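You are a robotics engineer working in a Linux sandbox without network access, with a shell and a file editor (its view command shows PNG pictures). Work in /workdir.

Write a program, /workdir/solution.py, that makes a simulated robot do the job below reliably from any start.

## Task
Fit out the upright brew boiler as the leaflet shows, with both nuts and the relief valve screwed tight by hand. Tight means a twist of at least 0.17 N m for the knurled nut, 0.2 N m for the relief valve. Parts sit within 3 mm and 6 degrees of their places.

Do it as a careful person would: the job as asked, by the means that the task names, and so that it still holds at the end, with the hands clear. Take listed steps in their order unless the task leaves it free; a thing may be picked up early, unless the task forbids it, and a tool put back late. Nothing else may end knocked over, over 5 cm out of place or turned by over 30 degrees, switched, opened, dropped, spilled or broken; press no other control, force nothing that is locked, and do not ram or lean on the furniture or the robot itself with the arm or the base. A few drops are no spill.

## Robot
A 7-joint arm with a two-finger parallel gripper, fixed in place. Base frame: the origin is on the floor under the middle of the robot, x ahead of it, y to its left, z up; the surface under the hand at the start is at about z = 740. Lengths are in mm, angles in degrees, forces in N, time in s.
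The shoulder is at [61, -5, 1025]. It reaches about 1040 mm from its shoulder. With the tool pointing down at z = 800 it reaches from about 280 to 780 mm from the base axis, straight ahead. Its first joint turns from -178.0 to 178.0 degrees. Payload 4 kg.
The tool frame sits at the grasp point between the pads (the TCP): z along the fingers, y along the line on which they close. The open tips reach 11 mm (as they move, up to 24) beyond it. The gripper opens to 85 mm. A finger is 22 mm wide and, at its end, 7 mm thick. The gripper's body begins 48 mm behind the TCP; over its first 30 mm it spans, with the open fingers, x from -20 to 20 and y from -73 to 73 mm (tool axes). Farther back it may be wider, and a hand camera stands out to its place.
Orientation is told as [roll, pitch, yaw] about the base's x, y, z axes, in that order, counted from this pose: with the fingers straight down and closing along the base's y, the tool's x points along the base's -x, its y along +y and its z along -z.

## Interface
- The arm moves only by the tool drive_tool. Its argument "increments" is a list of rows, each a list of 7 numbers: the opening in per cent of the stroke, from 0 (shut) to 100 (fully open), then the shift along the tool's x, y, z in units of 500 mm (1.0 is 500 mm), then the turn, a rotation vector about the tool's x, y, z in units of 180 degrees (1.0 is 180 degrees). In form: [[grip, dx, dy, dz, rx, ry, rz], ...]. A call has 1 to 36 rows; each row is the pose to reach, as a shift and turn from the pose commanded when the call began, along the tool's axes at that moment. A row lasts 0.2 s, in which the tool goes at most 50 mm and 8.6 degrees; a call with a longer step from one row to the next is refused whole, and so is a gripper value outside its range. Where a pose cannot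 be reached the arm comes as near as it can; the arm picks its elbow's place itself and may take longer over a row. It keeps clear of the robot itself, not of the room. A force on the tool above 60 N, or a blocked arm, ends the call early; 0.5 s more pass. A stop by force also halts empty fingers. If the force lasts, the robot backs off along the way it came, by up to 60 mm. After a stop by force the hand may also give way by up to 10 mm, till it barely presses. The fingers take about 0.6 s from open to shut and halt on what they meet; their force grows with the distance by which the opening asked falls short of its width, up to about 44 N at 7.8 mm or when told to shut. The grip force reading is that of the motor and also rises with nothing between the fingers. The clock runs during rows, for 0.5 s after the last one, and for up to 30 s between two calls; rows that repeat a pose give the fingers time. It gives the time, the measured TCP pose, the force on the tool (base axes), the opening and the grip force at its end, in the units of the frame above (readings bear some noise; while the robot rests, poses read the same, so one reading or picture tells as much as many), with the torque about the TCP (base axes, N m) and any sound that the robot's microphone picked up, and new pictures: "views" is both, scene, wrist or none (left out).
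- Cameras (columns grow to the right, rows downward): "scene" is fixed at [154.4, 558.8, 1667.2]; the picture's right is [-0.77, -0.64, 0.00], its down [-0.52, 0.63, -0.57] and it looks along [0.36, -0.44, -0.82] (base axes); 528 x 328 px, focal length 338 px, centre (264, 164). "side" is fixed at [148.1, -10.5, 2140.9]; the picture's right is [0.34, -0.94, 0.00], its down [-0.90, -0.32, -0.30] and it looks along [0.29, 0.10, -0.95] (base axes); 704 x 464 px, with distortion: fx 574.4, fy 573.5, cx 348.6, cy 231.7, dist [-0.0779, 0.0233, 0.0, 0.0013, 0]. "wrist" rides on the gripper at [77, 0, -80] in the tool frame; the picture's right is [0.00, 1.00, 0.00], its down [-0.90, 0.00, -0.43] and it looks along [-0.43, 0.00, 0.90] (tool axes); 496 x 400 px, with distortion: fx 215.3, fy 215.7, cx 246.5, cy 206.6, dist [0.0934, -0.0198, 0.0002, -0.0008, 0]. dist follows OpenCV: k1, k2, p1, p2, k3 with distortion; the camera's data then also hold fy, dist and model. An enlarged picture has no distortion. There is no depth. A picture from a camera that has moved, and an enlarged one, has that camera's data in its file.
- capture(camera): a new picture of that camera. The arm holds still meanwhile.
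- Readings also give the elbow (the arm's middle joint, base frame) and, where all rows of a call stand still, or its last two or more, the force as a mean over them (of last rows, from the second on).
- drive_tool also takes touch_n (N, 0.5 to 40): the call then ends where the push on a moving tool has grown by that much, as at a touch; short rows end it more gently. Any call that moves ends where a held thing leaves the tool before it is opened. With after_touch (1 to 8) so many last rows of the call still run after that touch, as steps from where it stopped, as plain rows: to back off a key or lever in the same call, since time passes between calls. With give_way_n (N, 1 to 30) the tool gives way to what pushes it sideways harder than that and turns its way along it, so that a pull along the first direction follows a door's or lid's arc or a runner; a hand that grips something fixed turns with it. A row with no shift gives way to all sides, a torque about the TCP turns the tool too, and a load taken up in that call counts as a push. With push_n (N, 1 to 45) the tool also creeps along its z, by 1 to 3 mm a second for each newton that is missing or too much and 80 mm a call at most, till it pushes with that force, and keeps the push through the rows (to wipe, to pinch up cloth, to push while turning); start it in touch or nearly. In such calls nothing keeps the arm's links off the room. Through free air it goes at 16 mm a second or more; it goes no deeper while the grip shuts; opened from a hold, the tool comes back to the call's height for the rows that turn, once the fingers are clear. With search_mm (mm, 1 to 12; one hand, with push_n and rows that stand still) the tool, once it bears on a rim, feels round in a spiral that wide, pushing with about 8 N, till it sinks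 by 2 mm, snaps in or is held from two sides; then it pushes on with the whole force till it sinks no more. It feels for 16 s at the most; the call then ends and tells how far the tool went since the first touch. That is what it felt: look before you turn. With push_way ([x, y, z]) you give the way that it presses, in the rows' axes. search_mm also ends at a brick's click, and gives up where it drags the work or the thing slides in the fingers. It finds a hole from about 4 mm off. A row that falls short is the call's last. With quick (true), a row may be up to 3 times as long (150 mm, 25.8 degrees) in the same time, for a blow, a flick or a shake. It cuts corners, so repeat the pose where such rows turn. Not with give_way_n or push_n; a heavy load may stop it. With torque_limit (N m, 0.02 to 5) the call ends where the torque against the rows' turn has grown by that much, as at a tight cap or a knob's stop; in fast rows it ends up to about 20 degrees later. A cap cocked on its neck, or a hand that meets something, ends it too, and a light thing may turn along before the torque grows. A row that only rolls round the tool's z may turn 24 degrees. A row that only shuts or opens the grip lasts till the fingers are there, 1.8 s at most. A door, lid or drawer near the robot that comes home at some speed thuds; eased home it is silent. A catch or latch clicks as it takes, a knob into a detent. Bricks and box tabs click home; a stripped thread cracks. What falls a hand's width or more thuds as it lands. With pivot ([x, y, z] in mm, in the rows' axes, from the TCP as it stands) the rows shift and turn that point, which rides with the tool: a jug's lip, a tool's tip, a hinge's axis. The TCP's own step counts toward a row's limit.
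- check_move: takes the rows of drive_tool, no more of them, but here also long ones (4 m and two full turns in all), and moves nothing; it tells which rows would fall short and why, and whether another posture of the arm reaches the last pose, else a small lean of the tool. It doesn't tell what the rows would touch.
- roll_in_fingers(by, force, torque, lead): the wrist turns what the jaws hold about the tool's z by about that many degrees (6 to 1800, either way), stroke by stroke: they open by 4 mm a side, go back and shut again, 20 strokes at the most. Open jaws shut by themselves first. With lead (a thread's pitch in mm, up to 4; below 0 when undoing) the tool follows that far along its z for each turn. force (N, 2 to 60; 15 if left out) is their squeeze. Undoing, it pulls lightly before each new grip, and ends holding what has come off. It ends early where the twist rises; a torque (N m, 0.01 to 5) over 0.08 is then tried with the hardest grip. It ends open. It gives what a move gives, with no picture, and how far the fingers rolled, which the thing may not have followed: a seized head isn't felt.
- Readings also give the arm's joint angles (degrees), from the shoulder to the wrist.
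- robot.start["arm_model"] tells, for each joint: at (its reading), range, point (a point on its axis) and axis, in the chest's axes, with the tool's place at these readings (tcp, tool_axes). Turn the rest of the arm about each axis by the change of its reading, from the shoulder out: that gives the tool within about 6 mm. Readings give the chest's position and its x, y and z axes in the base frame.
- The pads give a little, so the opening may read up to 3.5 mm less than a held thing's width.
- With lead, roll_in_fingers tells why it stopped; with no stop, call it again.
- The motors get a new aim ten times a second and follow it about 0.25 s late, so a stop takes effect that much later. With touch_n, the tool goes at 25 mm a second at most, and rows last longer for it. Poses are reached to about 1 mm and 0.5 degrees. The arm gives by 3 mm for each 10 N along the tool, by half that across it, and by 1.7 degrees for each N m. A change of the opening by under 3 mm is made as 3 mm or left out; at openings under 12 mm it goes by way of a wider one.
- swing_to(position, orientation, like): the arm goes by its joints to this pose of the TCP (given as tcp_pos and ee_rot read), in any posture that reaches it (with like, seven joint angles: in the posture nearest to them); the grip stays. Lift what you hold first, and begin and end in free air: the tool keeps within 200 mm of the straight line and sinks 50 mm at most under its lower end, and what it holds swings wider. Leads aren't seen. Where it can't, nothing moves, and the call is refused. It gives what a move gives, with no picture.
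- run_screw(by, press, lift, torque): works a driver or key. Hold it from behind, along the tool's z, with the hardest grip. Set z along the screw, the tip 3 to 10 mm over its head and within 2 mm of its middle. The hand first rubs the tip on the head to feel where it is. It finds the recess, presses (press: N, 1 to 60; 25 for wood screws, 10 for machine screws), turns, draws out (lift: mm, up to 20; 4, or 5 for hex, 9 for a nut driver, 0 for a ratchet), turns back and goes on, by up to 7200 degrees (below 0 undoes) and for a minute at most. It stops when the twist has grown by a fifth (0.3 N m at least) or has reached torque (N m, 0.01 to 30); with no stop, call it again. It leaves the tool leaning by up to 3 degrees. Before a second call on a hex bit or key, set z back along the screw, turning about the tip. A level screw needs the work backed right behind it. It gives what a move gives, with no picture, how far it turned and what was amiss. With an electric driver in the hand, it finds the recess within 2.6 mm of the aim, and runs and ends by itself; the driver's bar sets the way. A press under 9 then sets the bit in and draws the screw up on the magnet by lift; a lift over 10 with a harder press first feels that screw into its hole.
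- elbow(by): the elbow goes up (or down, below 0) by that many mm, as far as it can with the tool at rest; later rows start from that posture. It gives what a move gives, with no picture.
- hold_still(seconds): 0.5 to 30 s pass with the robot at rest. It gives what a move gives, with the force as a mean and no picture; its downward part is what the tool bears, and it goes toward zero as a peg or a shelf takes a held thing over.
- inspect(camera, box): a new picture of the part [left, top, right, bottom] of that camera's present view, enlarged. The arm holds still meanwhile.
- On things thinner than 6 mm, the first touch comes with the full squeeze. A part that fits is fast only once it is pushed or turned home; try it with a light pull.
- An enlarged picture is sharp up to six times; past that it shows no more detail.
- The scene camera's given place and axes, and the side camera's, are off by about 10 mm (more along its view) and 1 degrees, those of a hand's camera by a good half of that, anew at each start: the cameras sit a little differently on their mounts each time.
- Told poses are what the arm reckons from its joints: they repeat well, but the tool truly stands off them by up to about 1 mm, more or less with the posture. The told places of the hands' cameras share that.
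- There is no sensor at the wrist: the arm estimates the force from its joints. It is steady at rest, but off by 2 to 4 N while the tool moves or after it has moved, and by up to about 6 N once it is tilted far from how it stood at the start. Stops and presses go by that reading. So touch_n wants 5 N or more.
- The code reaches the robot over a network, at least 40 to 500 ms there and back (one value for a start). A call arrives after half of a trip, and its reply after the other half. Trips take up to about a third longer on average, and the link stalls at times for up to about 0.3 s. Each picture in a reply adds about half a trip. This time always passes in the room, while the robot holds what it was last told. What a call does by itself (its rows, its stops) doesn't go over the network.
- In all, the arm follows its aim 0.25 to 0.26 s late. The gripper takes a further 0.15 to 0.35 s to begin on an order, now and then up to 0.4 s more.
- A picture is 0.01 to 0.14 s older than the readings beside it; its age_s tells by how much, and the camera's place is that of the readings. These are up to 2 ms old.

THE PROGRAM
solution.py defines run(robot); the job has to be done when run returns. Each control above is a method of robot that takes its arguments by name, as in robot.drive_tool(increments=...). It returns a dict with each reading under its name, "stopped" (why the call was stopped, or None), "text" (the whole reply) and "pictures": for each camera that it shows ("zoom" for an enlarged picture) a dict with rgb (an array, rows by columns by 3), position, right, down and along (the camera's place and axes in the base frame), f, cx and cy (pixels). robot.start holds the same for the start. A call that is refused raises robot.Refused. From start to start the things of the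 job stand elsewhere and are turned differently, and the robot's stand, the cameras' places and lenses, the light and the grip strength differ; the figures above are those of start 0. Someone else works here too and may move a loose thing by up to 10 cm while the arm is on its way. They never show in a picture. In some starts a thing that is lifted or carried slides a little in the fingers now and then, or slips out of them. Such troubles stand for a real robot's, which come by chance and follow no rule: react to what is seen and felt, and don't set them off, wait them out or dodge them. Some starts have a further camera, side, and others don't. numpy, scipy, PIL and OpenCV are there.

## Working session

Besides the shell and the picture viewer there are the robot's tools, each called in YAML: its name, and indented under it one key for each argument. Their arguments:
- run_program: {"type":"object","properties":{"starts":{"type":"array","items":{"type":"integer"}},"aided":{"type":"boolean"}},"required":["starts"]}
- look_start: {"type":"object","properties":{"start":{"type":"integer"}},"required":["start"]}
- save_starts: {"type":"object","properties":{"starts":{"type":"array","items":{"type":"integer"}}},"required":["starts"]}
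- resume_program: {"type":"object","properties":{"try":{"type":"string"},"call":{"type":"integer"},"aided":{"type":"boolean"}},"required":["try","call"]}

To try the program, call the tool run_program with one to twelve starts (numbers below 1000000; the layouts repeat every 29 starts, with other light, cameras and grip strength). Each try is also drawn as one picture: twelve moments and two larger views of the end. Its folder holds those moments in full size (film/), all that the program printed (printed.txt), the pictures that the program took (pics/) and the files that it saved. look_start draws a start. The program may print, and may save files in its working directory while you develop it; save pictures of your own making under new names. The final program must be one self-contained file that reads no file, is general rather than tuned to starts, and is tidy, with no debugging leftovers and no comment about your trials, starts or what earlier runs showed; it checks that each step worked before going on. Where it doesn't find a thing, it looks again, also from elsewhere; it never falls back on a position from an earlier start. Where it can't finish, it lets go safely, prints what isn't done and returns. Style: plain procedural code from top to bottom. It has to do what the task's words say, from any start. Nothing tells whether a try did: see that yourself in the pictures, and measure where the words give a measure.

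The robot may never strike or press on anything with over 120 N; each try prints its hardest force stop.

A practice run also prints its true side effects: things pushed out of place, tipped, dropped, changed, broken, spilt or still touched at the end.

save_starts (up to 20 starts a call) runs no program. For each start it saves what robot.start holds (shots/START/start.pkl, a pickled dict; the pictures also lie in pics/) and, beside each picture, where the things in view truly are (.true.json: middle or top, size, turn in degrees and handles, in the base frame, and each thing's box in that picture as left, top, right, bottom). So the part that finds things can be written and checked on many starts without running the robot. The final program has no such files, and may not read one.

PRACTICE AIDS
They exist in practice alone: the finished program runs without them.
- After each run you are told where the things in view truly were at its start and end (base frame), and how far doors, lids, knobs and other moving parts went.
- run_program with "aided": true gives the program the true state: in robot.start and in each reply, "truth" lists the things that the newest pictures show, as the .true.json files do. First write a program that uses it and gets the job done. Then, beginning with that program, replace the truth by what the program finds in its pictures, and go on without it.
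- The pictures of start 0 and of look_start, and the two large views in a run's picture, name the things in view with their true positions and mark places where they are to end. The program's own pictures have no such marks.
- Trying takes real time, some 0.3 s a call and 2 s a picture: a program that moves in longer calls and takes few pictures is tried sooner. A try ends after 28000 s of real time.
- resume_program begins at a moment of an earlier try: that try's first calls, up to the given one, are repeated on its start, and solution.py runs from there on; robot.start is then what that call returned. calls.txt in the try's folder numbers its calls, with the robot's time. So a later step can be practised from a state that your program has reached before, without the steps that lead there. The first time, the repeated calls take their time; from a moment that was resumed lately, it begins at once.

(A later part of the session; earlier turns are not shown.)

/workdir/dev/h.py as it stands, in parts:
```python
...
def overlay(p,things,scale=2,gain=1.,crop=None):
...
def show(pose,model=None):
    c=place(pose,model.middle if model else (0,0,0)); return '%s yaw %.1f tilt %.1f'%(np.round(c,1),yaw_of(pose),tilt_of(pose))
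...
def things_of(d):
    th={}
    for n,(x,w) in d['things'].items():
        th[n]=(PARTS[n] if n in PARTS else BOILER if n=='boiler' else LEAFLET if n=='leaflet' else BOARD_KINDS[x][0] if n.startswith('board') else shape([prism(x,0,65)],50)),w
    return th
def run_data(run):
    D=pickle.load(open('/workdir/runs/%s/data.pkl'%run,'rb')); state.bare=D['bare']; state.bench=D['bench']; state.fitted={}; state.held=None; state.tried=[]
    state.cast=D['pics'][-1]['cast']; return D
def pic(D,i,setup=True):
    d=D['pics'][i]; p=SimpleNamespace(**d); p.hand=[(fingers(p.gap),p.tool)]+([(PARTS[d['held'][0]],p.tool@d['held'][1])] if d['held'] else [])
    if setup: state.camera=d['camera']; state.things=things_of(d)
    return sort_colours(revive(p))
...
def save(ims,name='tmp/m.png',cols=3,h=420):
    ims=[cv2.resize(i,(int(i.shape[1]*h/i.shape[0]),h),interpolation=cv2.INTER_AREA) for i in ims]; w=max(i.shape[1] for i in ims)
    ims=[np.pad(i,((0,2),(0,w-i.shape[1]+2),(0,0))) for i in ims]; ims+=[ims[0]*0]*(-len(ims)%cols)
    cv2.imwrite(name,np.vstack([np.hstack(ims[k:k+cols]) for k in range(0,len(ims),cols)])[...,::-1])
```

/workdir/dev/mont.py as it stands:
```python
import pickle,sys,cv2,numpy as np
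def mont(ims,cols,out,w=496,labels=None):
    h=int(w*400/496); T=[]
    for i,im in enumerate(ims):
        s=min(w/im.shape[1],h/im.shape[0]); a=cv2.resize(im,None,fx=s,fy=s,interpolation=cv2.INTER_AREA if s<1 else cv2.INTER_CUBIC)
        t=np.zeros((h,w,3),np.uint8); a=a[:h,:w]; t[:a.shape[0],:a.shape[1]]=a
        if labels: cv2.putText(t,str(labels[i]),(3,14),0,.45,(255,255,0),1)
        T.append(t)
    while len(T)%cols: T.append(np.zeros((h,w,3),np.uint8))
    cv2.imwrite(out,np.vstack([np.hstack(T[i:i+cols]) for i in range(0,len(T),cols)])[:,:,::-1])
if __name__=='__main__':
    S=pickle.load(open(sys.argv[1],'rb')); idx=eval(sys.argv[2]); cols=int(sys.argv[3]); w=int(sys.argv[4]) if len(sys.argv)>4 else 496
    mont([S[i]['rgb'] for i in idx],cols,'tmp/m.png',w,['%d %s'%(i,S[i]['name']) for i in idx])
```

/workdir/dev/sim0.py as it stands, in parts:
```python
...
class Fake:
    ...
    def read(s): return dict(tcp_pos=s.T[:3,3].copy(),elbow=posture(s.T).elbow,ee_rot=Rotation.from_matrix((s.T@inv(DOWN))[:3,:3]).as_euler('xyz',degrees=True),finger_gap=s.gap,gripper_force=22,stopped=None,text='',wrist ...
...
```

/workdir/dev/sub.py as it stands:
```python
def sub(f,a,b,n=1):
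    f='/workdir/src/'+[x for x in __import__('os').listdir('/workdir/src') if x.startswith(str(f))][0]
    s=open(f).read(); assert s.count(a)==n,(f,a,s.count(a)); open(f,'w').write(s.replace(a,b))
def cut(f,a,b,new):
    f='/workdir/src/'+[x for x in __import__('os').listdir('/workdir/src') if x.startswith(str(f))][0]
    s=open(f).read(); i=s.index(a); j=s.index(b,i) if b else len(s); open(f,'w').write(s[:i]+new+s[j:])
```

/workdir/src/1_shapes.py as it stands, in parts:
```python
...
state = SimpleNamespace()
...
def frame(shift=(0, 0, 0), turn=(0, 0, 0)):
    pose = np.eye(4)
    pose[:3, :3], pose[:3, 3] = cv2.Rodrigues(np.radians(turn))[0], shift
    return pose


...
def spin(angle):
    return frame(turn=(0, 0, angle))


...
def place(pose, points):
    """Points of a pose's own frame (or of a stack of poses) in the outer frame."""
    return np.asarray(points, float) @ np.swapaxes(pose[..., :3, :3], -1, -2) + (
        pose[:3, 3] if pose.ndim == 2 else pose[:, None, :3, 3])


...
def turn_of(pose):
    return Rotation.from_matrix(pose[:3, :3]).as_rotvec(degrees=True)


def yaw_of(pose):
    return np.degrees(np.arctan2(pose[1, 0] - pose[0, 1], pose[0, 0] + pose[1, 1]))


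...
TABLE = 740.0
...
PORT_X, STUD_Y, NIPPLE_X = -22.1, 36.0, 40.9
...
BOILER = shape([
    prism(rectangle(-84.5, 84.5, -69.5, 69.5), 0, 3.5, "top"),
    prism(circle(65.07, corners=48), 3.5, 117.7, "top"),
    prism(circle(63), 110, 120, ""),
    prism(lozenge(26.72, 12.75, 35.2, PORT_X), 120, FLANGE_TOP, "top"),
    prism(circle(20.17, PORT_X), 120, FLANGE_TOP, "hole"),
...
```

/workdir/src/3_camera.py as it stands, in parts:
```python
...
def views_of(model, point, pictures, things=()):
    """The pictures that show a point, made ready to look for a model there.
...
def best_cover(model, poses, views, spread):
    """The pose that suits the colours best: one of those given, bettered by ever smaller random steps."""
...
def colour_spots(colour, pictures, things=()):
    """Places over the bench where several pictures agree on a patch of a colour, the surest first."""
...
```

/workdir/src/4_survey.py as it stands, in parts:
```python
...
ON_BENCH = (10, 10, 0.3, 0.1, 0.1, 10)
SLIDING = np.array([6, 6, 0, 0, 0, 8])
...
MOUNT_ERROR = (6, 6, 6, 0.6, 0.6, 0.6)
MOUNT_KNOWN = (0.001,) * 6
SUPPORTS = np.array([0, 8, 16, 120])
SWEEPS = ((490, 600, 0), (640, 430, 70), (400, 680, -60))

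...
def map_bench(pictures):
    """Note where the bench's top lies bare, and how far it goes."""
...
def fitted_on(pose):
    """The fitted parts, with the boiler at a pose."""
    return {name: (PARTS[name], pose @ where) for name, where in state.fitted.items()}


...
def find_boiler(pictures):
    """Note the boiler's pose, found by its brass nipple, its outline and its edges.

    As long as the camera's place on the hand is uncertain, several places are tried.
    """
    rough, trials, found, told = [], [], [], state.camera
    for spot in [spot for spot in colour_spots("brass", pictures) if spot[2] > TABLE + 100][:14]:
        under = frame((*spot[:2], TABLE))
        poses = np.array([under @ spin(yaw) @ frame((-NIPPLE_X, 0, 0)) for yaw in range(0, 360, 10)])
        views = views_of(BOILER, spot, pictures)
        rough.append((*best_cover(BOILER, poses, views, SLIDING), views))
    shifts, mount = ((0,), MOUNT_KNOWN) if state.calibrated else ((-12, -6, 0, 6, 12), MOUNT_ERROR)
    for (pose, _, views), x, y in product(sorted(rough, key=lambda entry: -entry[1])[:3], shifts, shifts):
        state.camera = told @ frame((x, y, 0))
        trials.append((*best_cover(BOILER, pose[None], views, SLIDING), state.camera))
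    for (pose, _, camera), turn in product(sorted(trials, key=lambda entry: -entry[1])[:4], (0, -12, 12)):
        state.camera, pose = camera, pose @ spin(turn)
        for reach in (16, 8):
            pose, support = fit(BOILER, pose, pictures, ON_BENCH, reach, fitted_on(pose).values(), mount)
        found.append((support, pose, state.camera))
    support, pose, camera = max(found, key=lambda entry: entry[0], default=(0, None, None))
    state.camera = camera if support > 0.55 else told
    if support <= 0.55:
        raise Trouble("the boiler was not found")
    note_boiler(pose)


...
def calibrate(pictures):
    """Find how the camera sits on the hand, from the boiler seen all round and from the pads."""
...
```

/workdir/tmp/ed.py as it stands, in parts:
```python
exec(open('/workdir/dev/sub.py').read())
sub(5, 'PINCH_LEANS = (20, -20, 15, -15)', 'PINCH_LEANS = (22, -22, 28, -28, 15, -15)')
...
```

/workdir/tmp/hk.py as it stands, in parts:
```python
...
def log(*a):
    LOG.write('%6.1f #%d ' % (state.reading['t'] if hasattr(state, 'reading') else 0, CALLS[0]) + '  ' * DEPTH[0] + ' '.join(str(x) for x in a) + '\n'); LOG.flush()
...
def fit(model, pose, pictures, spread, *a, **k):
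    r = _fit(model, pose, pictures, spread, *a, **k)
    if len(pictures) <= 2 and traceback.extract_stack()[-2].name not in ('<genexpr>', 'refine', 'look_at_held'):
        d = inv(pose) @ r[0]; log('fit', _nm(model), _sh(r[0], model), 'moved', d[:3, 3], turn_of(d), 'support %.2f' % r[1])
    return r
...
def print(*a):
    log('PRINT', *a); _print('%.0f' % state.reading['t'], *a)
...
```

```bash
cd /workdir; cat src/3_camera.py
```

```text
# ---------------------------------------------------------------- pictures

# Each colour's range of hue and least saturation, in the plane of log(R / G) and log(G / B).
HUES = {"red": (-20, 18, 0.3), "copper": (18, 54, 0.13), "brass": (50, 132, 0.27), "green": (135, 162.5, 0.22),
        "bench": (162.5, 192, 0.16), "blue": (200, 275, 0.35)}
BACKDROP = ("bench", "steel")
METALS = {"brass", "copper"}
BRIGHT = 222
BENCH_TINT = np.array([-0.38, 0.07])


def told_eye(shot):
    """Where the camera is said to have been for a picture."""
    axes = Rotation.from_matrix(np.transpose([shot["right"], shot["down"], shot["along"]]))
    return frame(shot["position"], axes.as_rotvec(degrees=True))


def note_camera():
    """Note the hand camera's lens, and where it is said to sit on the hand."""
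    state.reading = state.robot.drive_tool(increments=[[100, 0, 0, 0, 0, 0, 0]] * 4, views="wrist")
    state.lens = state.reading["pictures"]["wrist"]
    state.camera = state.told_camera = inv(tool()) @ told_eye(state.lens)


def snap(box):
    """An undistorted picture of a part of the hand camera's view, with the tool pose that it was taken at."""
    shot = state.robot.inspect(camera="wrist", box=[float(edge) for edge in box])["pictures"]["zoom"]
    pose, gap = told_eye(shot) @ inv(state.told_camera), state.reading["finger_gap"]
    rgb = np.asarray(shot["rgb"], np.float32)
    smooth = np.log(cv2.GaussianBlur(rgb, (0, 0), 0.8) + 8)
    return SimpleNamespace(
        rgb=shot["rgb"], logs=cv2.GaussianBlur(np.log(rgb + 25), (0, 0), 0.8), tint=smooth[..., :2] - smooth[..., 1:],
        f=shot["f"], centre=np.array([shot["cx"], shot["cy"]]) - 0.5, size=np.array(rgb.shape[1::-1]), tool=pose,
        gap=gap, hand=[(fingers(gap), pose)] + ([(state.held[0], pose @ state.held[1])] if state.held else []))


def snap_at(point, radius):
    """A picture that just holds a ball around a point."""
    lens = state.lens
    size = np.array(lens["rgb"].shape[1::-1])
    local = place(inv(tool() @ state.camera), point)
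    slope = local[:2] / max(local[2], 1)
    middle = (lens["cx"], lens["cy"]) + lens["f"] * slope * (1 + lens["dist"][0] * min(slope @ slope, 1))
    half = size * np.clip(lens["f"] * radius / max(local[2], 1) / size[1], 1 / 12, 1 / 2)
    middle = np.clip(middle, half, size - half)
    return snap(np.r_[middle - half, middle + half])


def eye_of(picture):
    return picture.tool @ state.camera


def pixels(picture, points):
    local = place(inv(eye_of(picture)), points)
    return local[..., :2] / np.maximum(local[..., 2:], 1) * picture.f + picture.centre


def in_frame(picture, spots, border=4):
    return ((spots > border) & (spots < picture.size - 1 - border)).all(-1)


def outline_mask(picture, things, grow=1):
    """The pixels that the things cover."""
    mask = np.zeros(picture.size[::-1], np.uint8)
    for model, pose in things:
        for solid in model.bodies:
            corners = [np.r_[point, z] for point in solid.outline for z in (solid.low, solid.high)]
            spots = np.clip(pixels(picture, place(pose, corners)), -4000, 4000)
            cv2.fillConvexPoly(mask, cv2.convexHull(spots.round().astype(np.int32)), 1)
    return cv2.dilate(mask, np.ones((grow, grow), np.uint8)) > 0


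def balance_colours(pictures):
    """Take the camera's colour cast from the green of the bench."""
    tints = np.concatenate([picture.tint[picture.rgb.max(2) < BRIGHT] for picture in pictures])
    tints = tints[(tints[:, 0] < -0.2) & (abs(tints[:, 1] - 0.15) < 0.17)]
    state.cast = np.median(tints, axis=0) - BENCH_TINT if len(tints) else np.zeros(2)


def rings(mask):
    """The patches of a mask that are shaped like a washer."""
    found = np.zeros(mask.shape, np.uint8)
    contours, links = cv2.findContours(mask.astype(np.uint8), cv2.RETR_CCOMP, cv2.CHAIN_APPROX_SIMPLE)
    for k, hole in enumerate(contours):
        outer = contours[links[0, k, 3]]
        if links[0, k, 3] >= 0 and 0.15 < cv2.contourArea(hole) / cv2.contourArea(outer) < 0.55:
            cv2.fillPoly(found, [outer, hole], 1)
    return found > 0


def sort_colours(picture):
    """Give a picture a mask for each colour, and one of the pixels that the hand leaves free.

    Where the picture is too bright, copper looks yellow, brass pale and the bench bluish.
    Where the washer mirrors the dark room, it is only a dark ring.
    """
    red, yellow = np.moveaxis(picture.tint - state.cast, 2, 0)
    hue, saturation = (np.degrees(np.arctan2(yellow, red)) + 40) % 360 - 40, np.hypot(red, yellow)
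    picture.free = ~outline_mask(picture, picture.hand)
    lit = picture.rgb.max(2) > 22
    picture.masks = {colour: lit & (hue > low) & (hue < high) & (saturation > least)
                     for colour, (low, high, least) in HUES.items()}
    bright = picture.rgb > BRIGHT
    picture.masks["copper"] |= bright[..., 0] & (hue > 18) & (hue < 82) & (saturation > 0.13)
    picture.masks["brass"] |= bright[..., 0] & bright[..., 1] & (hue > 50) & (hue < 125) & (saturation > 0.08)
    picture.masks["bench"] |= bright[..., 1] & (red < -0.16) & (hue > 180)
    dark = picture.rgb[..., 1] < 0.6 * cv2.medianBlur(picture.rgb[..., 1].astype(np.uint8), 61)
    picture.masks["copper"] |= rings(picture.free & (dark | picture.masks["copper"]))
    picture.masks["pale"] = (saturation < 0.14) & (picture.rgb[..., 1] > 60) | bright.all(2)
    picture.masks["steel"] = ~picture.masks["bench"] & ~picture.masks["brass"]
    return picture


def sample(picture, image, spots):
    """An image's values at spots of a picture, and at which of them the view is free."""
    columns, rows = np.moveaxis(np.clip(spots.round(), 0, picture.size - 1).astype(int), -1, 0)
    return image[rows, columns], in_frame(picture, spots, 1) & picture.free[rows, columns]


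def look_up(picture, image, points):
    return sample(picture, image, pixels(picture, points))


def zoom_at(picture, point):
    """Pixels to a millimetre."""
    return picture.f / norm(point - eye_of(picture)[:3, 3])


# ---------------------------------------------------------------- rough poses from colours

def cropped(picture, point, radius):
    """The part of a picture that holds a ball around a point."""
    spot, half = pixels(picture, point), 1.5 * radius * zoom_at(picture, point)
    low, high = (np.clip(spot + side * half, 0, picture.size).astype(int) for side in (-1, 1))
    window = np.s_[low[1]:high[1], low[0]:high[0]]
    return SimpleNamespace(
        logs=picture.logs[window], free=picture.free[window], centre=picture.centre - low, size=high - low,
        masks={colour: mask[window] for colour, mask in picture.masks.items()},
        f=picture.f, tool=picture.tool, hand=picture.hand)


def views_of(model, point, pictures, things=()):
    """The pictures that show a point, made ready to look for a model there.

    What stands in front is masked. Blurred layers tell how well each pixel suits each of the model's colours
    (it may hide parts of itself) and, last, any of them.
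    """
    views = [cropped(picture, point, 1.6 * model.radius + 20) for picture in pictures
             if in_frame(picture, pixels(picture, point), 0)]
    for view in views:
        zoom = zoom_at(view, point)
        own = np.any([view.masks[colour] for colour in model.palette if colour not in BACKDROP], axis=0)
        own = cv2.morphologyEx(own.astype(np.uint8), cv2.MORPH_CLOSE, np.ones((2 * int(2 * zoom) + 1,) * 2, np.uint8))
        layers = np.dstack([np.maximum(view.masks[colour], 0.8 * own * (colour not in BACKDROP))
                            for colour in model.palette] + [own]).astype(np.float32)
        view.layers = [cv2.GaussianBlur(layers, (0, 0), blur * zoom) for blur in (2, 0.8)]
        in_front = [(SimpleNamespace(bodies=[solid]), pose) for other, pose in things for solid in other.bodies
                    if pose[2, 3] + solid.high > point[2] + 10 and zoom_at(view, place(pose, solid.middle)) > zoom]
        view.free = view.free & ~outline_mask(view, in_front)
    return views


def cover(model, poses, views, sharp, strict=1.0):
    """For a stack of poses, how well a model fills patches of its colours in the views (0 to 1).

    "strict" is how much it counts against a pose that those colours go on around the model.
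    """
    points, ways = place(poses, model.skin), circle(1, corners=16)
    inside, outside = np.zeros((2, len(poses)))
    skin_count, rim_count = 0.1 * len(model.skin), 1.0
    for view in views:
        spots = pixels(view, points)
        values, shown = sample(view, view.layers[sharp], spots)
        inside += (values[:, np.arange(len(model.skin)), model.colours] * shown).sum(1)
        skin_count += shown.sum(1)
        middles = spots.mean(1, keepdims=True)
        extents = ((spots - middles) @ ways.T).max(1) + 1.5 + 2.5 * zoom_at(view, points[0, 0])
        values, shown = sample(view, view.layers[sharp], middles + extents[..., None] * ways)
        outside += ((1 - values[..., -1]) * shown).sum(1)
        rim_count += shown.sum(1)
    return inside / skin_count * (1 - strict + strict * outside / rim_count)


def best_cover(model, poses, views, spread):
    """The pose that suits the colours best: one of those given, bettered by ever smaller random steps."""
    random, score = np.random.default_rng(0), 0
    for scale in (1, 0.8, 0.6, 0.5, 0.4, 0.3, 0.2, 0.15, 0.1):
        scores = cover(model, poses, views, scale < 0.5)
        best, score = poses[np.argsort(-scores)[:6]], scores.max()
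        parents = best[random.integers(len(best), size=120)]
        steps = random.normal(size=(120, 6)) * spread * scale * (random.random((120, 6)) < 0.6)
        children = parents.copy()
        children[:, :3, :3] = Rotation.from_rotvec(steps[:, 3:], degrees=True).as_matrix() @ parents[:, :3, :3]
        children[:, :3, 3] += steps[:, :3] + (parents - children)[:, :3, :3] @ model.middle
        poses = np.r_[best, children]
    return poses[0], score


def colour_spots(colour, pictures, things=()):
    """Places over the bench where several pictures agree on a patch of a colour, the surest first."""
    filled, rays, heights = [], [], TABLE + np.arange(0, 180, 4)
    for picture in pictures:
        mask = cv2.morphologyEx(picture.masks[colour].astype(np.uint8), cv2.MORPH_OPEN, np.ones((2, 2), np.uint8))
        image = np.zeros(mask.shape, np.float32)
        for contour in cv2.findContours(mask, cv2.RETR_EXTERNAL, cv2.CHAIN_APPROX_SIMPLE)[0]:
            hull = cv2.convexHull(contour)
            moments, eye = cv2.moments(hull), eye_of(picture)
            if 30 < moments["m00"] * ((eye[2, 3] - TABLE) / picture.f) ** 2 < 12000:
                cv2.fillConvexPoly(image, hull, 1)
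                slope = (np.array([moments["m10"], moments["m01"]]) / moments["m00"] - picture.centre) / picture.f
                way = eye[:3, :3] @ np.r_[slope, 1]
                rays.append(eye[:3, 3] + np.outer((heights - eye[2, 3]) / way[2], way))
        filled.append(cv2.GaussianBlur(image, (0, 0), 4))
    if not rays:
        return []
    rays, votes, count = np.array(rays), 0, 0.7
    for picture, image in zip(pictures, filled):
        values, shown = look_up(picture, image, rays)
        shown &= ~hidden(things, rays.reshape(-1, 3), eye_of(picture)[:3, 3]).reshape(shown.shape)
        votes, count = votes + values * shown, count + shown
    scores, spots = votes / count, []
    for k in np.argsort(-scores.max(1)):
        point = rays[k, scores[k].argmax()]
        if scores[k].max() > 0.1 and on_bench(point, -15) and all(norm(point - other) > 12 for other in spots):
            spots.append(point)
    return spots


def on_bench(point, slack=0.0):
    return cv2.pointPolygonTest(state.bench, (float(point[0]), float(point[1])), True) > -slack


# ---------------------------------------------------------------- exact poses from edges

def edge_offsets(picture, spots, normals, reach):
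    """How far along its normal the nearest clear edge lies from each spot, and how clear it is."""
    steps = np.arange(-2 * reach - 2, 2 * reach + 3) / 2
    profile = 0
    for aside in (-1.5, 0, 1.5):
        line = (spots + aside * normals[:, ::-1] * (-1, 1))[:, None] + steps[:, None] * normals[:, None]
        profile = profile + cv2.remap(picture.logs, line.astype(np.float32), None, cv2.INTER_LINEAR,
                                      borderMode=cv2.BORDER_REPLICATE) / 3
    slope = norm(profile[:, 2:] - profile[:, :-2], axis=2)
    before, here, after, steps = slope[:, :-2], slope[:, 1:-1], slope[:, 2:], steps[2:-2]
    peaks = (here >= after) & (here > before)
    merit = peaks * here ** 2 / (here ** 2 + 0.08 ** 2) * np.exp(-1.4 * (steps / reach) ** 2)
    best = np.arange(len(spots)), merit.argmax(1)
    fraction = (before[best] - after[best]) / np.minimum(before[best] - 2 * here[best] + after[best], -1e-9) / 2
    return (steps[best[1]] + np.clip(fraction, -0.5, 0.5) / 2,
            (merit[best] > 0) * here[best] ** 2 / (here[best] ** 2 + 0.05 ** 2))


def edge_rows(model, pose, picture, things, reach):
    """For each edge point in view: its offset in pixels, its weight, and the offset's rates of change
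    with the model's pose (as for nudge) and with the camera's mount."""
    eye = eye_of(picture)
    sight = place(inv(pose), eye[:3, 3]) - model.edges[:, :3]
    one, other = (sight * model.edges[:, 6:9]).sum(1) > 0, (sight * model.edges[:, 9:12]).sum(1) > 0
    edges = model.edges[(one != other) | (one & (model.edges[:, 12] > 0))]
    points = place(pose, edges[:, :3])
    shown = in_frame(picture, pixels(picture, points))
    shown[shown] = ~hidden([(model, pose), *things], points[shown], eye[:3, 3])
    if not shown.any():
        return np.zeros((0, 14))
    points, spots = points[shown], pixels(picture, points[shown])
    along = pixels(picture, points + 0.01 * edges[shown, 3:6] @ pose[:3, :3].T) - spots
    normals = along[:, ::-1] * (1, -1) / (norm(along, axis=1)[:, None] + 1e-12)
    local = place(inv(eye), points)
    rate = np.c_[normals, -(normals * local[:, :2]).sum(1) / local[:, 2]] * picture.f / local[:, 2:]
    outer = rate @ eye[:3, :3].T
    return np.c_[np.transpose(edge_offsets(picture, spots, normals, reach)),
                 outer, np.radians(np.cross(points - place(pose, model.middle), outer)),
                 -rate, -np.radians(np.cross(local, rate))]


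def fit(model, pose, pictures, spread, reach=10, things=(), mount=(0.001,) * 6, pad_pictures=()):
    """Lay a model's edges on those of the pictures; return its pose and the share of them that is found.

    "spread" is how far the pose may be off (shifts, turns), "mount" the same for the camera on the hand.
    """
    things = [(other, where) for other, where in things
              if norm(place(where, other.middle) - place(pose, model.middle)) < other.radius + model.radius + 120]
    stiffness, moved = 1 / np.r_[spread, mount] ** 2, np.zeros(12)
    for pixel_reach in [int(r) for r in np.geomspace(reach, 2, 7).round()] + [2, 2]:
        rows = [edge_rows(model, pose, picture, picture.hand + things, pixel_reach) for picture in pictures]
        rows += [edge_rows(pads(picture.gap), picture.tool, picture, [], pixel_reach) * np.r_[1, 3, [0] * 6, [1] * 6]
                 for picture in pad_pictures]
        rows = np.concatenate(rows + [np.zeros((0, 14))])
        offsets, clear, rates, step = rows[:, 0], rows[:, 1], rows[:, 2:], np.zeros(12)
        for _ in range(6):
            weighted = rates.T * clear / (1 + ((offsets - rates @ step) / (0.35 * pixel_reach)) ** 2) ** 2 / 4
            step = np.linalg.solve(weighted @ rates + np.diag(stiffness), weighted @ offsets - stiffness * moved)
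        pose, moved = nudge(pose, step[:6], model.middle), moved + step
        state.camera = state.camera @ frame(*step[6:].reshape(2, 3) * (mount[0] > 0.01))
    return pose, (np.minimum(clear, 1) * (abs(offsets - rates @ step) < 1.2)).sum() / max(len(rows), 20)
```

```bash
cd /workdir; cat dev/h.py; for d in runs/*/log.txt; do s=${d%/log.txt}; s=${s##*_start}; l=$(grep -m1 "cam \[" $d | sed 's/cpu.*//'); [ -n "$l" ] && echo "$s $l"; done | sort -n -u -k1,1; ls runs/*/data.pkl | wc -l; ls dev/c*.py | xargs grep -l find_boiler; grep -l find_boiler dev/*.py
```

```text
import glob,pickle,sys,time
sys.path.insert(0,'/workdir/dev')
from mont import mont
for _f in sorted(glob.glob(__import__('os').environ.get('SRC','/workdir/src')+'/*.py')): exec(compile(open(_f).read(),_f,'exec'))
CAMERA = frame((77, 0, -80)) @ lean(-25.46) @ spin(90)
np.set_printoptions(precision=2,suppress=True,linewidth=170)
def revive(p):
    if hasattr(p,'jpg'): p.rgb=cv2.imdecode(p.jpg,1)
    rgb=p.rgb=p.rgb.astype(np.float32); smooth=np.log(cv2.GaussianBlur(rgb,(0,0),0.8)+8)
    p.logs=cv2.GaussianBlur(np.log(rgb+25),(0,0),0.8); p.tint=smooth[...,:2]-smooth[...,1:]
    if not hasattr(p,'hand'): p.hand=[(fingers(p.gap),p.tool)]
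    return p
def load(s,run='008'):
    D=pickle.load(open('/workdir/runs/%s_start%d/data.pkl'%(run,s),'rb'))
    for k,v in D.items():
        if k=='truth': continue
        for p in (v if isinstance(v,list) else [v]): revive(p)
    state.camera=CAMERA.copy(); state.things={}; state.fitted={}; balance_colours(D['sweep'])
    for k,v in D.items():
        if k=='truth': continue
        for p in (v if isinstance(v,list) else [v]): sort_colours(p)
    return D
def tpose(t): return frame((t['centre'][0],t['centre'][1],TABLE),(0,0,t['yaw']))
def overlay(p,things,scale=2,gain=1.,crop=None):
    im=cv2.resize(np.clip(p.rgb*gain,0,255).astype(np.uint8),None,fx=scale,fy=scale,interpolation=cv2.INTER_CUBIC); eye=eye_of(p); U=[]
    for model,pose in things:
        sight=place(inv(pose),eye[:3,3])-model.edges[:,:3]
        one,other=(sight*model.edges[:,6:9]).sum(1)>0,(sight*model.edges[:,9:12]).sum(1)>0
        e=model.edges[(one!=other)|(one&(model.edges[:,12]>0))]; P=place(pose,e[:,:3]); P=P[~hidden(things,P,eye[:3,3])]
        for u in (pixels(p,P)+.5)*scale-.5:
            if abs(u).max()<5000: cv2.circle(im,(int(round(u[0])),int(round(u[1]))),1 if scale>1 else 0,(255,0,255),-1); U.append(u)
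    if crop and U:
        U=np.array(U); a=np.maximum(U.min(0)-crop,0).astype(int); b=(U.max(0)+crop).astype(int); c=im[a[1]:b[1],a[0]:b[0]]
        if c.size: im=c
    return im
def show(pose,model=None):
    c=place(pose,model.middle if model else (0,0,0)); return '%s yaw %.1f tilt %.1f'%(np.round(c,1),yaw_of(pose),tilt_of(pose))
def delta():
    d=inv(CAMERA)@state.camera; return np.r_[d[:3,3],turn_of(d)]
def things_of(d):
    th={}
    for n,(x,w) in d['things'].items():
        th[n]=(PARTS[n] if n in PARTS else BOILER if n=='boiler' else LEAFLET if n=='leaflet' else BOARD_KINDS[x][0] if n.startswith('board') else shape([prism(x,0,65)],50)),w
    return th
def run_data(run):
    D=pickle.load(open('/workdir/runs/%s/data.pkl'%run,'rb')); state.bare=D['bare']; state.bench=D['bench']; state.fitted={}; state.held=None; state.tried=[]
    state.cast=D['pics'][-1]['cast']; return D
def pic(D,i,setup=True):
    d=D['pics'][i]; p=SimpleNamespace(**d); p.hand=[(fingers(p.gap),p.tool)]+([(PARTS[d['held'][0]],p.tool@d['held'][1])] if d['held'] else [])
    if setup: state.camera=d['camera']; state.things=things_of(d)
    return sort_colours(revive(p))
def masks_img(p):
    im=np.zeros(p.rgb.shape,np.uint8)
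    for c,v in dict(red=(255,0,0),copper=(200,100,40),brass=(230,220,60),green=(0,140,0),bench=(60,110,110),blue=(0,0,255),pale=(200,200,200)).items(): im[p.masks[c]]=v
    return im
def save(ims,name='tmp/m.png',cols=3,h=420):
    ims=[cv2.resize(i,(int(i.shape[1]*h/i.shape[0]),h),interpolation=cv2.INTER_AREA) for i in ims]; w=max(i.shape[1] for i in ims)
    ims=[np.pad(i,((0,2),(0,w-i.shape[1]+2),(0,0))) for i in ims]; ims+=[ims[0]*0]*(-len(ims)%cols)
    cv2.imwrite(name,np.vstack([np.hstack(ims[k:k+cols]) for k in range(0,len(ims),cols)])[...,::-1])
0  cam [-3.7 -5.  11.3] [0.2, -0.23, 0.17] 
1  cam [-1.9 -0.4 -9.2] [1.1, -0.53, 0.29] 
2  cam [-1.8 -3.   0.7] [-0.4, 0.04, 0.25] 
3  cam [-5.4 -2.1 -2.1] [-0.1, 0.25, -0.56] 
4  cam [-4.2  0.2 10.5] [-0.04, 0.74, 0.07] 
5  cam [ 7.3  4.4 -2.5] [-0.02, -0.12, 0.06] 
6  cam [ 3.6 -0.1 12.4] [0.16, 0.38, -0.55] 
7  cam [ 3.5  1.8 -8.5] [-0.07, -0.85, 0.47] 
8  cam [5.2 1.2 3.4] [-0.02, -0.73, -0.35] 
9  cam [ 2.   3.1 -9.6] [0.14, -0.54, 0.11] 
10  cam [1.6 0.8 0.7] [0.74, 0.02, -0.25] 
11  cam [ 3.2  5.3 -9.1] [0.07, -0.41, -0.23] 
12  cam [ 0.5 -0.7  1. ] [-0.13, 0.57, -0.29] 
13  cam [-2.1 -5.3 -4.6] [0.19, 0.4, 0.53] 
14  cam [-0.6 -1.4 -2.1] [0.39, -0.56, -0.15] 
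15  cam [2.6 6.8 1.1] [-0.72, -0.57, -0.27] 
16  cam [-3.7 -9.4  0.2] [-0.12, -0.0, 0.04] 
17  cam [1.8 3.9 7.4] [0.32, 0.23, -0.13] 
19  cam [ 5.9 -4.6  3.9] [-0.03, 0.6, -0.17] 
29  cam [-2.4 -1.3  0.4] [0.54, 0.18, 0.3] 
30  cam [-0.3  2.4 -0.8] [-0.03, 0.03, 0.46] 
31  cam [ 0.3 -0.4  4.9] [0.48, 0.3, -0.43] 
33  cam [7.2 0.7 5.5] [-0.18, 0.17, -0.04] 
34  cam [ 3.6 -4.7  6.9] [-0.72, -0.22, -0.05] 
35  cam [-1.4  0.6  5.2] [-0.25, -0.76, 0.6] 
36  cam [ 5.3 -2.6 -5.6] [-0.08, -0.12, 0.0] 
38  cam [  3.6  -1.1 -11.7] [-0.47, -0.33, 0.06] 
39  cam [-3.3  1.4 -6. ] [-0.17, -0.0, -0.06] 
40  cam [ 2.1 -0.2  7.4] [0.02, 0.05, -0.05] 
42  cam [-3.2 -1.7 12.2] [0.11, -0.13, -0.37] 
44  cam [ 0.3 -2.  -8.2] [-0.56, 0.05, -0.21] 
47  cam [ 1.5 -1.7 12.1] [0.11, -0.13, -0.08] 
48  cam [ 5.8 -1.7 -6.6] [0.8, 0.08, -0.06] 
59  cam [-0.3  7.  -8.8] [0.01, 0.42, -0.14] 
60  cam [-4.1  0.7 -9.5] [-0.43, -0.0, 0.23] 
62  cam [-3.2  3.   1.1] [-0.12, -0.07, 0.42] 
63  cam [-0.2  0.7 -4.1] [-0.47, 0.07, -0.63] 
64  cam [-1.4  4.8 25.5] [0.42, -0.28, 0.26] 
65  cam [-7.2  0.2  3.2] [0.27, 0.13, -0.0] 
66  cam [-1.1 -7.3 -1.7] [-0.3, -0.19, -0.18] 
67  cam [ 5.1 -4.4 -7.4] [-0.18, -0.46, -0.23] 
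68  cam [-0.5  4.3  7. ] [0.38, -0.96, -0.36] 
69  cam [-2.9  2.7  3.3] [-0.31, 0.02, 0.09] 
71  cam [ 2.6  5.7 -6.2] [0.32, 0.5, 0.4] 
72  cam [3.5 0.6 3.4] [0.67, -0.5, -0.03] 
134
dev/b3.py
dev/b6.py
dev/ev.py
dev/p1.py
dev/t2.py
dev/t4.py
```

```bash
cd /workdir; cat > dev/k1.py <<'E'
# calibration from stored pictures with a made-up mount error
exec(open('/workdir/dev/h.py').read())
runs=sys.argv[1].split(','); errs=eval(sys.argv[2])
for run in runs:
    D=run_data(run); P=D['pics']; true=P[-1]['camera']; k0=25 if run=='038_start64' else 0
    closeids=list(range(k0+10,k0+15)); boiler=things_of(P[k0+16])['boiler'][1]
    for sw in ([0,10,25] if k0 else [0]):
      for e in errs:
        state.camera=true@frame(-np.array(e[:3],float),-np.array(e[3:] or (0,0,0),float)); state.things={}; state.fitted={}; state.calibrated=False
        pics=[pic(D,i,False) for i in range(sw,sw+10)]; it=iter(closeids)
        travel=grip=lambda *a:None; snap_at=lambda *a:pic(D,next(it),False); tool=lambda:np.eye(4)
        t=time.process_time(); out=''
        try:
            map_bench(pics); find_boiler(pics)
            d=inv(true)@state.camera; b=inv(boiler)@state.things['boiler'][1]
            out='found cam %s boiler %s %.1f'%(d[:3,3].round(1),b[:3,3].round(1),yaw_of(b))
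            calibrate(pics); d=inv(true)@state.camera; b=inv(boiler)@state.things['boiler'][1]
            out+=' | calib %s %.2f boiler %.1f %.1f %s'%(d[:3,3].round(1),norm(turn_of(d)),norm(b[:3,3]),yaw_of(b),'OK' if norm(d[:3,3])<1 and norm(b[:3,3])<1 else 'WRONG')
        except Trouble as tr: out+=' T '+str(tr)
        print(run,sw,e,out,'%.0fs'%(time.process_time()-t),flush=True)
E
export OPENBLAS_NUM_THREADS=1; (python dev/k1.py 038_start64 "[(-1.4,4.8,25.5,.42,-.28,.26)]" > tmp/k1a.txt 2>&1 &  python dev/k1.py 038_start59,038_start69,038_start71 "[(3,-5,25),(-4,4,-25),(11,-11,12,1,1,0)]" > tmp/k1b.txt 2>&1; wait); cat tmp/k1a.txt tmp/k1b.txt
```

```text
038_start64 0 (-1.4, 4.8, 25.5, 0.42, -0.28, 0.26)  T the boiler was not found 12s
038_start64 10 (-1.4, 4.8, 25.5, 0.42, -0.28, 0.26) found cam [-1.7 -6.7 -3.7] boiler [-1.7  8.5  0.1] 0.5 T the boiler was not seen clearly 10s
038_start64 25 (-1.4, 4.8, 25.5, 0.42, -0.28, 0.26) found cam [-3.6  0.4 -2.4] boiler [ 1.8 -0.2  0.1] 0.2 | calib [-0. -0.  0.] 0.00 boiler 0.1 -0.0 OK 10s
038_start59 0 (3, -5, 25) found cam [-1.5 -0.3 -1.7] boiler [0.2 0.2 0.6] 0.3 | calib [-0. -0. -0.] 0.01 boiler 0.0 0.0 OK 12s
038_start59 0 (-4, 4, -25) found cam [-1.5 -0.4 -1.6] boiler [0.2 0.2 0.5] 0.3 | calib [-0. -0. -0.] 0.00 boiler 0.0 0.0 OK 14s
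038_start59 0 (11, -11, 12, 1, 1, 0) found cam [-1.5 -0.3 -1.7] boiler [0.2 0.2 0.5] 0.3 | calib [-0. -0. -0.] 0.00 boiler 0.0 0.0 OK 13s
038_start69 0 (3, -5, 25) found cam [ 0.3  1.8 -2.7] boiler [1.1 1.  1.1] 0.8 | calib [-0. -0.  0.] 0.02 boiler 0.1 0.0 OK 12s
038_start69 0 (-4, 4, -25) found cam [ 0.2  1.7 -2.7] boiler [1.1 1.  1. ] 0.8 | calib [-0. -0.  0.] 0.02 boiler 0.1 0.1 OK 9s
038_start69 0 (11, -11, 12, 1, 1, 0) found cam [ 0.3  1.8 -2.7] boiler [1.1 1.  1.1] 0.8 | calib [-0. -0.  0.] 0.02 boiler 0.1 0.0 OK 11s
038_start71 0 (3, -5, 25) found cam [-0.1  1.6 -2.8] boiler [0.2 0.2 0.8] 0.1 | calib [-0. -0.  0.] 0.01 boiler 0.0 0.0 OK 10s
038_start71 0 (-4, 4, -25) found cam [-0.2  1.  -2.7] boiler [0.2 0.1 0.7] 0.0 | calib [-0. -0.  0.] 0.00 boiler 0.0 0.0 OK 12s
038_start71 0 (11, -11, 12, 1, 1, 0) found cam [-0.1  1.4 -2.8] boiler [0.3 0.2 0.8] 0.1 | calib [-0. -0.  0.] 0.01 boiler 0.0 0.0 OK 12s
```

```bash
cd /workdir; cat > dev/k2.py <<'E'
exec(open('/workdir/dev/h.py').read())
D=run_data('038_start64'); P=D['pics']; true=P[-1]['camera']; boiler=things_of(P[41])['boiler'][1]
for sw in (0,10):
  for name,cam in (('true',true),('told',P[0]['camera'])):
    state.camera=cam; state.things={}; state.fitted={}; state.calibrated=False
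    pics=[pic(D,i,False) for i in range(sw,sw+10)]; map_bench(pics)
    print(name,'nipple',place(boiler,(NIPPLE_X,0,135)).round())
    for s in [s for s in colour_spots('brass',pics) if s[2]>TABLE+100][:14]:
        under=frame((*s[:2],TABLE)); poses=np.array([under@spin(y)@frame((-NIPPLE_X,0,0)) for y in range(0,360,10)]); v=views_of(BOILER,s,pics)
        p,sc=best_cover(BOILER,poses,v,SLIDING); print('  ',s.round(),show(p),'%.2f'%sc,len(v))
    state.camera=true; print('support at truth %.2f'%fit(BOILER,boiler,pics,ON_BENCH,8)[1])
state.camera=true; pics=[pic(D,i,False) for i in range(10)]
save([overlay(p,[(BOILER,boiler)],1) for p in pics],cols=5,h=250)
E
export OPENBLAS_NUM_THREADS=1; python dev/k2.py
```

```text
true nipple [752.  20. 875.]
   [752.  21. 868.] [713.   20.5 740. ] yaw 0.9 tilt 0.0 0.82 3
   [621.  89. 912.] [637.7  56.  740. ] yaw 125.1 tilt 0.0 0.44 2
support at truth 0.82
told nipple [752.  20. 875.]
   [542.  32. 848.] [569.2  -2.2 740. ] yaw 148.3 tilt 0.0 0.69 5
   [544.   0. 856.] [552.2  54.6 740. ] yaw -104.2 tilt 0.0 0.72 4
   [751.  10. 888.] [722.9  15.3 740. ] yaw -5.5 tilt 0.0 0.69 3
   [620.  67. 916.] [652.2 108.4 740. ] yaw -150.5 tilt 0.0 0.33 4
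support at truth 0.82
true nipple [752.  20. 875.]
   [760.  17. 852.] [712.3  19.8 740. ] yaw 1.1 tilt 0.0 0.80 3
   [600.   2. 916.] [516.4   6.4 740. ] yaw -3.2 tilt 0.0 0.51 2
   [444. 199. 916.] [420.3 248.9 740. ] yaw -65.3 tilt 0.0 0.33 3
support at truth 0.85
told nipple [752.  20. 875.]
   [757.  28. 876.] [716.6  30.  740. ] yaw 2.5 tilt 0.0 0.72 3
   [549.  49. 908.] [534.8 -24.8 740. ] yaw 80.1 tilt 0.0 0.64 3
   [615.  -3. 916.] [565.8  22.8 740. ] yaw -21.7 tilt 0.0 0.31 4
   [442.  15. 900.] [404.8  43.2 740. ] yaw -36.8 tilt 0.0 0.30 2
   [447. 177. 912.] [407.6 150.6 740. ] yaw -11.1 tilt 0.0 0.29 3
support at truth 0.85
```

```bash
cd /workdir; cp -r src tmp/src_bak_0545; python - <<'E'
exec(open('/workdir/dev/sub.py').read())
cut(4,"    rough, trials, found, told = [], [], [], state.camera","    support, pose, camera = max(found",'''    rough, found, told = [], [], state.camera
    for spot in [spot for spot in colour_spots("brass", pictures) if spot[2] > TABLE + 100][:14]:
        under = frame((*spot[:2], TABLE))
        poses = np.array([under @ spin(yaw) @ frame((-NIPPLE_X, 0, 0)) for yaw in range(0, 360, 10)])
        views = views_of(BOILER, spot, pictures)
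        rough.append((*best_cover(BOILER, poses, views, SLIDING), views))
    shifts, mount = ([(0, 0, 0)], MOUNT_KNOWN) if state.calibrated else (MOUNT_SHIFTS, MOUNT_ERROR)
    for start, _, views in sorted(rough, key=lambda entry: -entry[1])[:3]:
        trials = []
        for shift in shifts:
            state.camera = told @ frame(shift)
            trials.append((*best_cover(BOILER, start[None], views, SLIDING), state.camera))
        for (pose, _, camera), turn in product(sorted(trials, key=lambda entry: -entry[1])[:3], (0, -12, 12)):
            state.camera, pose = camera, pose @ spin(turn)
            for reach in (16, 8):
                pose, support = fit(BOILER, pose, pictures, ON_BENCH, reach, fitted_on(pose).values(), mount)
            found.append((support, pose, state.camera))
''')
sub(4,"MOUNT_KNOWN = (0.001,) * 6\n","MOUNT_KNOWN = (0.001,) * 6\nMOUNT_SHIFTS = list(product((-8, 0, 8), (-8, 0, 8), (-20, -10, 0, 10, 20)))\n")
E
sed -n '/^def find_boiler/,/^def find_fix/p' src/4_survey.py
export OPENBLAS_NUM_THREADS=1; (python dev/k1.py 038_start64 "[(-1.4,4.8,25.5,.42,-.28,.26),(9,-9,-22,-1,.5,0),(-10,-8,15,.5,1,0)]" > tmp/k1a.txt 2>&1 &  python dev/k1.py 038_start60,038_start69,038_start72 "[(3,-5,25),(-4,4,-25),(11,-11,12,1,1,0)]" > tmp/k1b.txt 2>&1; wait); cat tmp/k1a.txt tmp/k1b.txt
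```

```text
def find_boiler(pictures):
    """Note the boiler's pose, found by its brass nipple, its outline and its edges.

    As long as the camera's place on the hand is uncertain, several places are tried.
    """
    rough, found, told = [], [], state.camera
    for spot in [spot for spot in colour_spots("brass", pictures) if spot[2] > TABLE + 100][:14]:
        under = frame((*spot[:2], TABLE))
        poses = np.array([under @ spin(yaw) @ frame((-NIPPLE_X, 0, 0)) for yaw in range(0, 360, 10)])
        views = views_of(BOILER, spot, pictures)
        rough.append((*best_cover(BOILER, poses, views, SLIDING), views))
    shifts, mount = ([(0, 0, 0)], MOUNT_KNOWN) if state.calibrated else (MOUNT_SHIFTS, MOUNT_ERROR)
    for start, _, views in sorted(rough, key=lambda entry: -entry[1])[:3]:
        trials = []
        for shift in shifts:
            state.camera = told @ frame(shift)
            trials.append((*best_cover(BOILER, start[None], views, SLIDING), state.camera))
        for (pose, _, camera), turn in product(sorted(trials, key=lambda entry: -entry[1])[:3], (0, -12, 12)):
            state.camera, pose = camera, pose @ spin(turn)
            for reach in (16, 8):
                pose, support = fit(BOILER, pose, pictures, ON_BENCH, reach, fitted_on(pose).values(), mount)
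            found.append((support, pose, state.camera))
    support, pose, camera = max(found, key=lambda entry: entry[0], default=(0, None, None))
    state.camera = camera if support > 0.55 else told
    if support <= 0.55:
        raise Trouble("the boiler was not found")
    note_boiler(pose)


def find_fixtures(pictures):
038_start64 0 (-1.4, 4.8, 25.5, 0.42, -0.28, 0.26) found cam [-2.4 -1.1 -1.4] boiler [ 0.1 -0.2  0.1] 0.5 | calib [-0.1  0.1 -0. ] 0.09 boiler 0.6 0.3 OK 24s
038_start64 0 (9, -9, -22, -1, 0.5, 0) found cam [-16.6  -3.1  -4. ] boiler [18.4  0.2  0. ] 0.1 T the boiler was not seen clearly 16s
038_start64 0 (-10, -8, 15, 0.5, 1, 0) found cam [-2.4 -1.  -1.4] boiler [ 0.1 -0.2  0. ] 0.5 | calib [-0.1  0.1 -0. ] 0.09 boiler 0.6 0.3 OK 24s
038_start64 10 (-1.4, 4.8, 25.5, 0.42, -0.28, 0.26) found cam [-1.6  2.2 -0.5] boiler [-0.5 -0.2  0. ] 0.1 | calib [-0.2  0.  -0. ] 0.14 boiler 0.4 0.2 OK 21s
038_start64 10 (9, -9, -22, -1, 0.5, 0)  T the boiler was not found 7s
038_start64 10 (-10, -8, 15, 0.5, 1, 0) found cam [-4.3 19.2  7.1] boiler [  0.9 -19.1   0.1] -0.4 T the boiler was not seen clearly 21s
038_start64 25 (-1.4, 4.8, 25.5, 0.42, -0.28, 0.26) found cam [-2.2 -3.4 -1.6] boiler [ 0.9 -1.1  0.1] -0.0 | calib [0. 0. 0.] 0.00 boiler 0.1 0.0 OK 18s
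038_start64 25 (9, -9, -22, -1, 0.5, 0)  T the boiler was not found 16s
038_start64 25 (-10, -8, 15, 0.5, 1, 0) found cam [-0.3 -1.2 -1.1] boiler [ 0.  -0.2  0. ] 0.5 | calib [0. 0. 0.] 0.00 boiler 0.1 0.0 OK 22s
038_start60 0 (3, -5, 25) found cam [-0.   1.5 -0.6] boiler [-0.6  0.4 -0.1] 0.2 | calib [-0.  0.  0.] 0.00 boiler 0.2 -0.0 OK 21s
038_start60 0 (-4, 4, -25) found cam [-0.1  1.4 -0.6] boiler [-0.6  0.4 -0.2] 0.2 | calib [0. 0. 0.] 0.01 boiler 0.2 -0.0 OK 14s
038_start60 0 (11, -11, 12, 1, 1, 0)  T the boiler was not found 22s
038_start69 0 (3, -5, 25) found cam [ 0.3  1.8 -2.7] boiler [1.1 1.  1. ] 0.8 | calib [-0. -0.  0.] 0.02 boiler 0.1 0.1 OK 23s
038_start69 0 (-4, 4, -25) found cam [ 0.3  1.8 -2.6] boiler [1.1 1.  1. ] 0.7 | calib [-0. -0.  0.] 0.02 boiler 0.1 0.0 OK 15s
038_start69 0 (11, -11, 12, 1, 1, 0) found cam [-10.    0.6  -3.3] boiler [11.2  1.2  1. ] 0.3 T the boiler was not seen clearly 20s
038_start72 0 (3, -5, 25) found cam [-0.9  0.8 -0.4] boiler [-0.1  0.2  0.1] -0.2 | calib [0. 0. 0.] 0.01 boiler 0.0 -0.0 OK 28s
038_start72 0 (-4, 4, -25) found cam [-0.9  0.8 -0.4] boiler [-0.1  0.2  0.1] -0.3 | calib [0. 0. 0.] 0.01 boiler 0.0 -0.0 OK 27s
038_start72 0 (11, -11, 12, 1, 1, 0) found cam [-0.9  0.8 -0.5] boiler [-0.1  0.2  0.2] -0.3 | calib [0. 0. 0.] 0.01 boiler 0.1 0.0 OK 27s
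```

```bash
cd /workdir; cat > dev/k3.py <<'E'
# calibration from stored pictures with the real told camera
exec(open('/workdir/dev/h.py').read())
import os
seen={}
for f in sorted(glob.glob('runs/*/data.pkl')):
    r=f.split('/')[1]
    if os.path.exists('runs/%s/log.txt'%r) and int(r[:3])>=20: seen[int(r.split('start')[1])]=r
for run in [seen[k] for k in sorted(seen)][int(sys.argv[1])::2]:
    try:
        D=run_data(run); P=D['pics']; true=P[16]['camera']; boiler=things_of(P[16])['boiler'][1]
        if run=='038_start64' or P[14]['gap']>60: continue
    except Exception as e: continue
    state.camera=P[0]['camera']; state.things={}; state.fitted={}; state.calibrated=False
    pics=[pic(D,i,False) for i in range(10)]; it=iter(range(10,15))
    travel=grip=lambda *a:None; snap_at=lambda *a:pic(D,next(it),False); tool=lambda:np.eye(4)
    t=time.process_time(); out=''
    try:
        map_bench(pics); find_boiler(pics); d=inv(true)@state.camera; out='found %.1f'%norm(d[:3,3])
        calibrate(pics); d=inv(true)@state.camera; b=inv(boiler)@state.things['boiler'][1]
        out+=' calib %.1f boiler %.1f %s'%(norm(d[:3,3]),norm(b[:3,3]),'OK' if norm(d[:3,3])<1 and norm(b[:3,3])<1 else 'WRONG')
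    except Trouble as tr: out+=' T '+str(tr)
    print(run,out,'%.0fs'%(time.process_time()-t),flush=True)
E
export OPENBLAS_NUM_THREADS=1; (timeout 560 python dev/k3.py 0 > tmp/k1a.txt 2>&1 & timeout 560 python dev/k3.py 1 > tmp/k1b.txt 2>&1; wait); paste tmp/k1a.txt tmp/k1b.txt
```

```text
031_start0 found 2.8 calib 0.0 boiler 0.0 OK 23s	031_start1 found 2.3 calib 0.0 boiler 0.0 OK 27s
031_start2 found 2.7 calib 0.0 boiler 0.1 OK 19s	035_start3 found 2.8 calib 0.0 boiler 0.0 OK 10s
037_start4 found 2.2 calib 0.0 boiler 0.0 OK 14s	026_start5 found 3.1 calib 0.0 boiler 0.1 OK 15s
037_start6 found 1.9 calib 0.0 boiler 0.0 OK 21s	026_start7 found 0.9 calib 0.0 boiler 0.0 OK 13s
028_start8 found 1.5 calib 0.0 boiler 0.1 OK 17s	036_start9 found 1.6 calib 0.0 boiler 0.0 OK 22s
028_start10 found 1.4 calib 0.0 boiler 0.0 OK 23s	030_start11 found 2.3 calib 0.0 boiler 0.0 OK 19s
037_start12 found 1.9 calib 0.1 boiler 0.1 OK 22s	028_start13 found 0.7 calib 0.1 boiler 1.0 OK 15s
031_start14 found 0.7 calib 0.0 boiler 0.0 OK 26s	028_start16 found 2.4 calib 0.0 boiler 0.1 OK 23s
028_start17 found 1.6 calib 0.0 boiler 0.1 OK 15s	021_start19 found 2.3 calib 0.0 boiler 0.0 OK 19s
027_start29 found 2.9 calib 0.0 boiler 0.1 OK 12s	027_start30 found 2.4 calib 0.0 boiler 0.0 OK 16s
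027_start31 found 2.7 calib 0.0 boiler 0.0 OK 19s	027_start33 found 2.5 calib 0.0 boiler 0.0 OK 16s
027_start34 found 2.3 calib 0.0 boiler 0.0 OK 8s	027_start35 found 1.0 calib 0.0 boiler 0.0 OK 13s
027_start36 found 2.0 calib 0.0 boiler 0.1 OK 27s	027_start38 found 1.7 calib 0.0 boiler 0.0 OK 19s
027_start39 found 1.9 calib 0.0 boiler 0.0 OK 25s	027_start40 found 1.8 calib 0.0 boiler 0.1 OK 7s
032_start42 found 0.9 calib 0.0 boiler 0.0 OK 20s	032_start44 found 2.2 calib 0.0 boiler 0.0 OK 12s
033_start47 found 1.2 calib 0.0 boiler 0.1 OK 21s	032_start48 found 1.9 calib 0.0 boiler 0.1 OK 12s
038_start59 found 2.2 calib 0.0 boiler 0.0 OK 21s	038_start60 found 1.6 calib 0.0 boiler 0.2 OK 17s
032_start62 found 2.6 calib 0.0 boiler 0.0 OK 20s	037_start63 found 2.9 calib 0.0 boiler 0.0 OK 8s
038_start66 found 3.0 calib 0.0 boiler 0.0 OK 21s	032_start65 found 2.4 calib 0.0 boiler 0.0 OK 18s
038_start68 found 2.3 calib 0.0 boiler 0.0 OK 22s	032_start67 found 1.2 calib 0.0 boiler 0.0 OK 18s
038_start71 found 3.2 calib 0.0 boiler 0.0 OK 12s	038_start69 found 2.9 calib 0.0 boiler 0.1 OK 7s
	038_start72 found 1.3 calib 0.0 boiler 0.0 OK 17s
```

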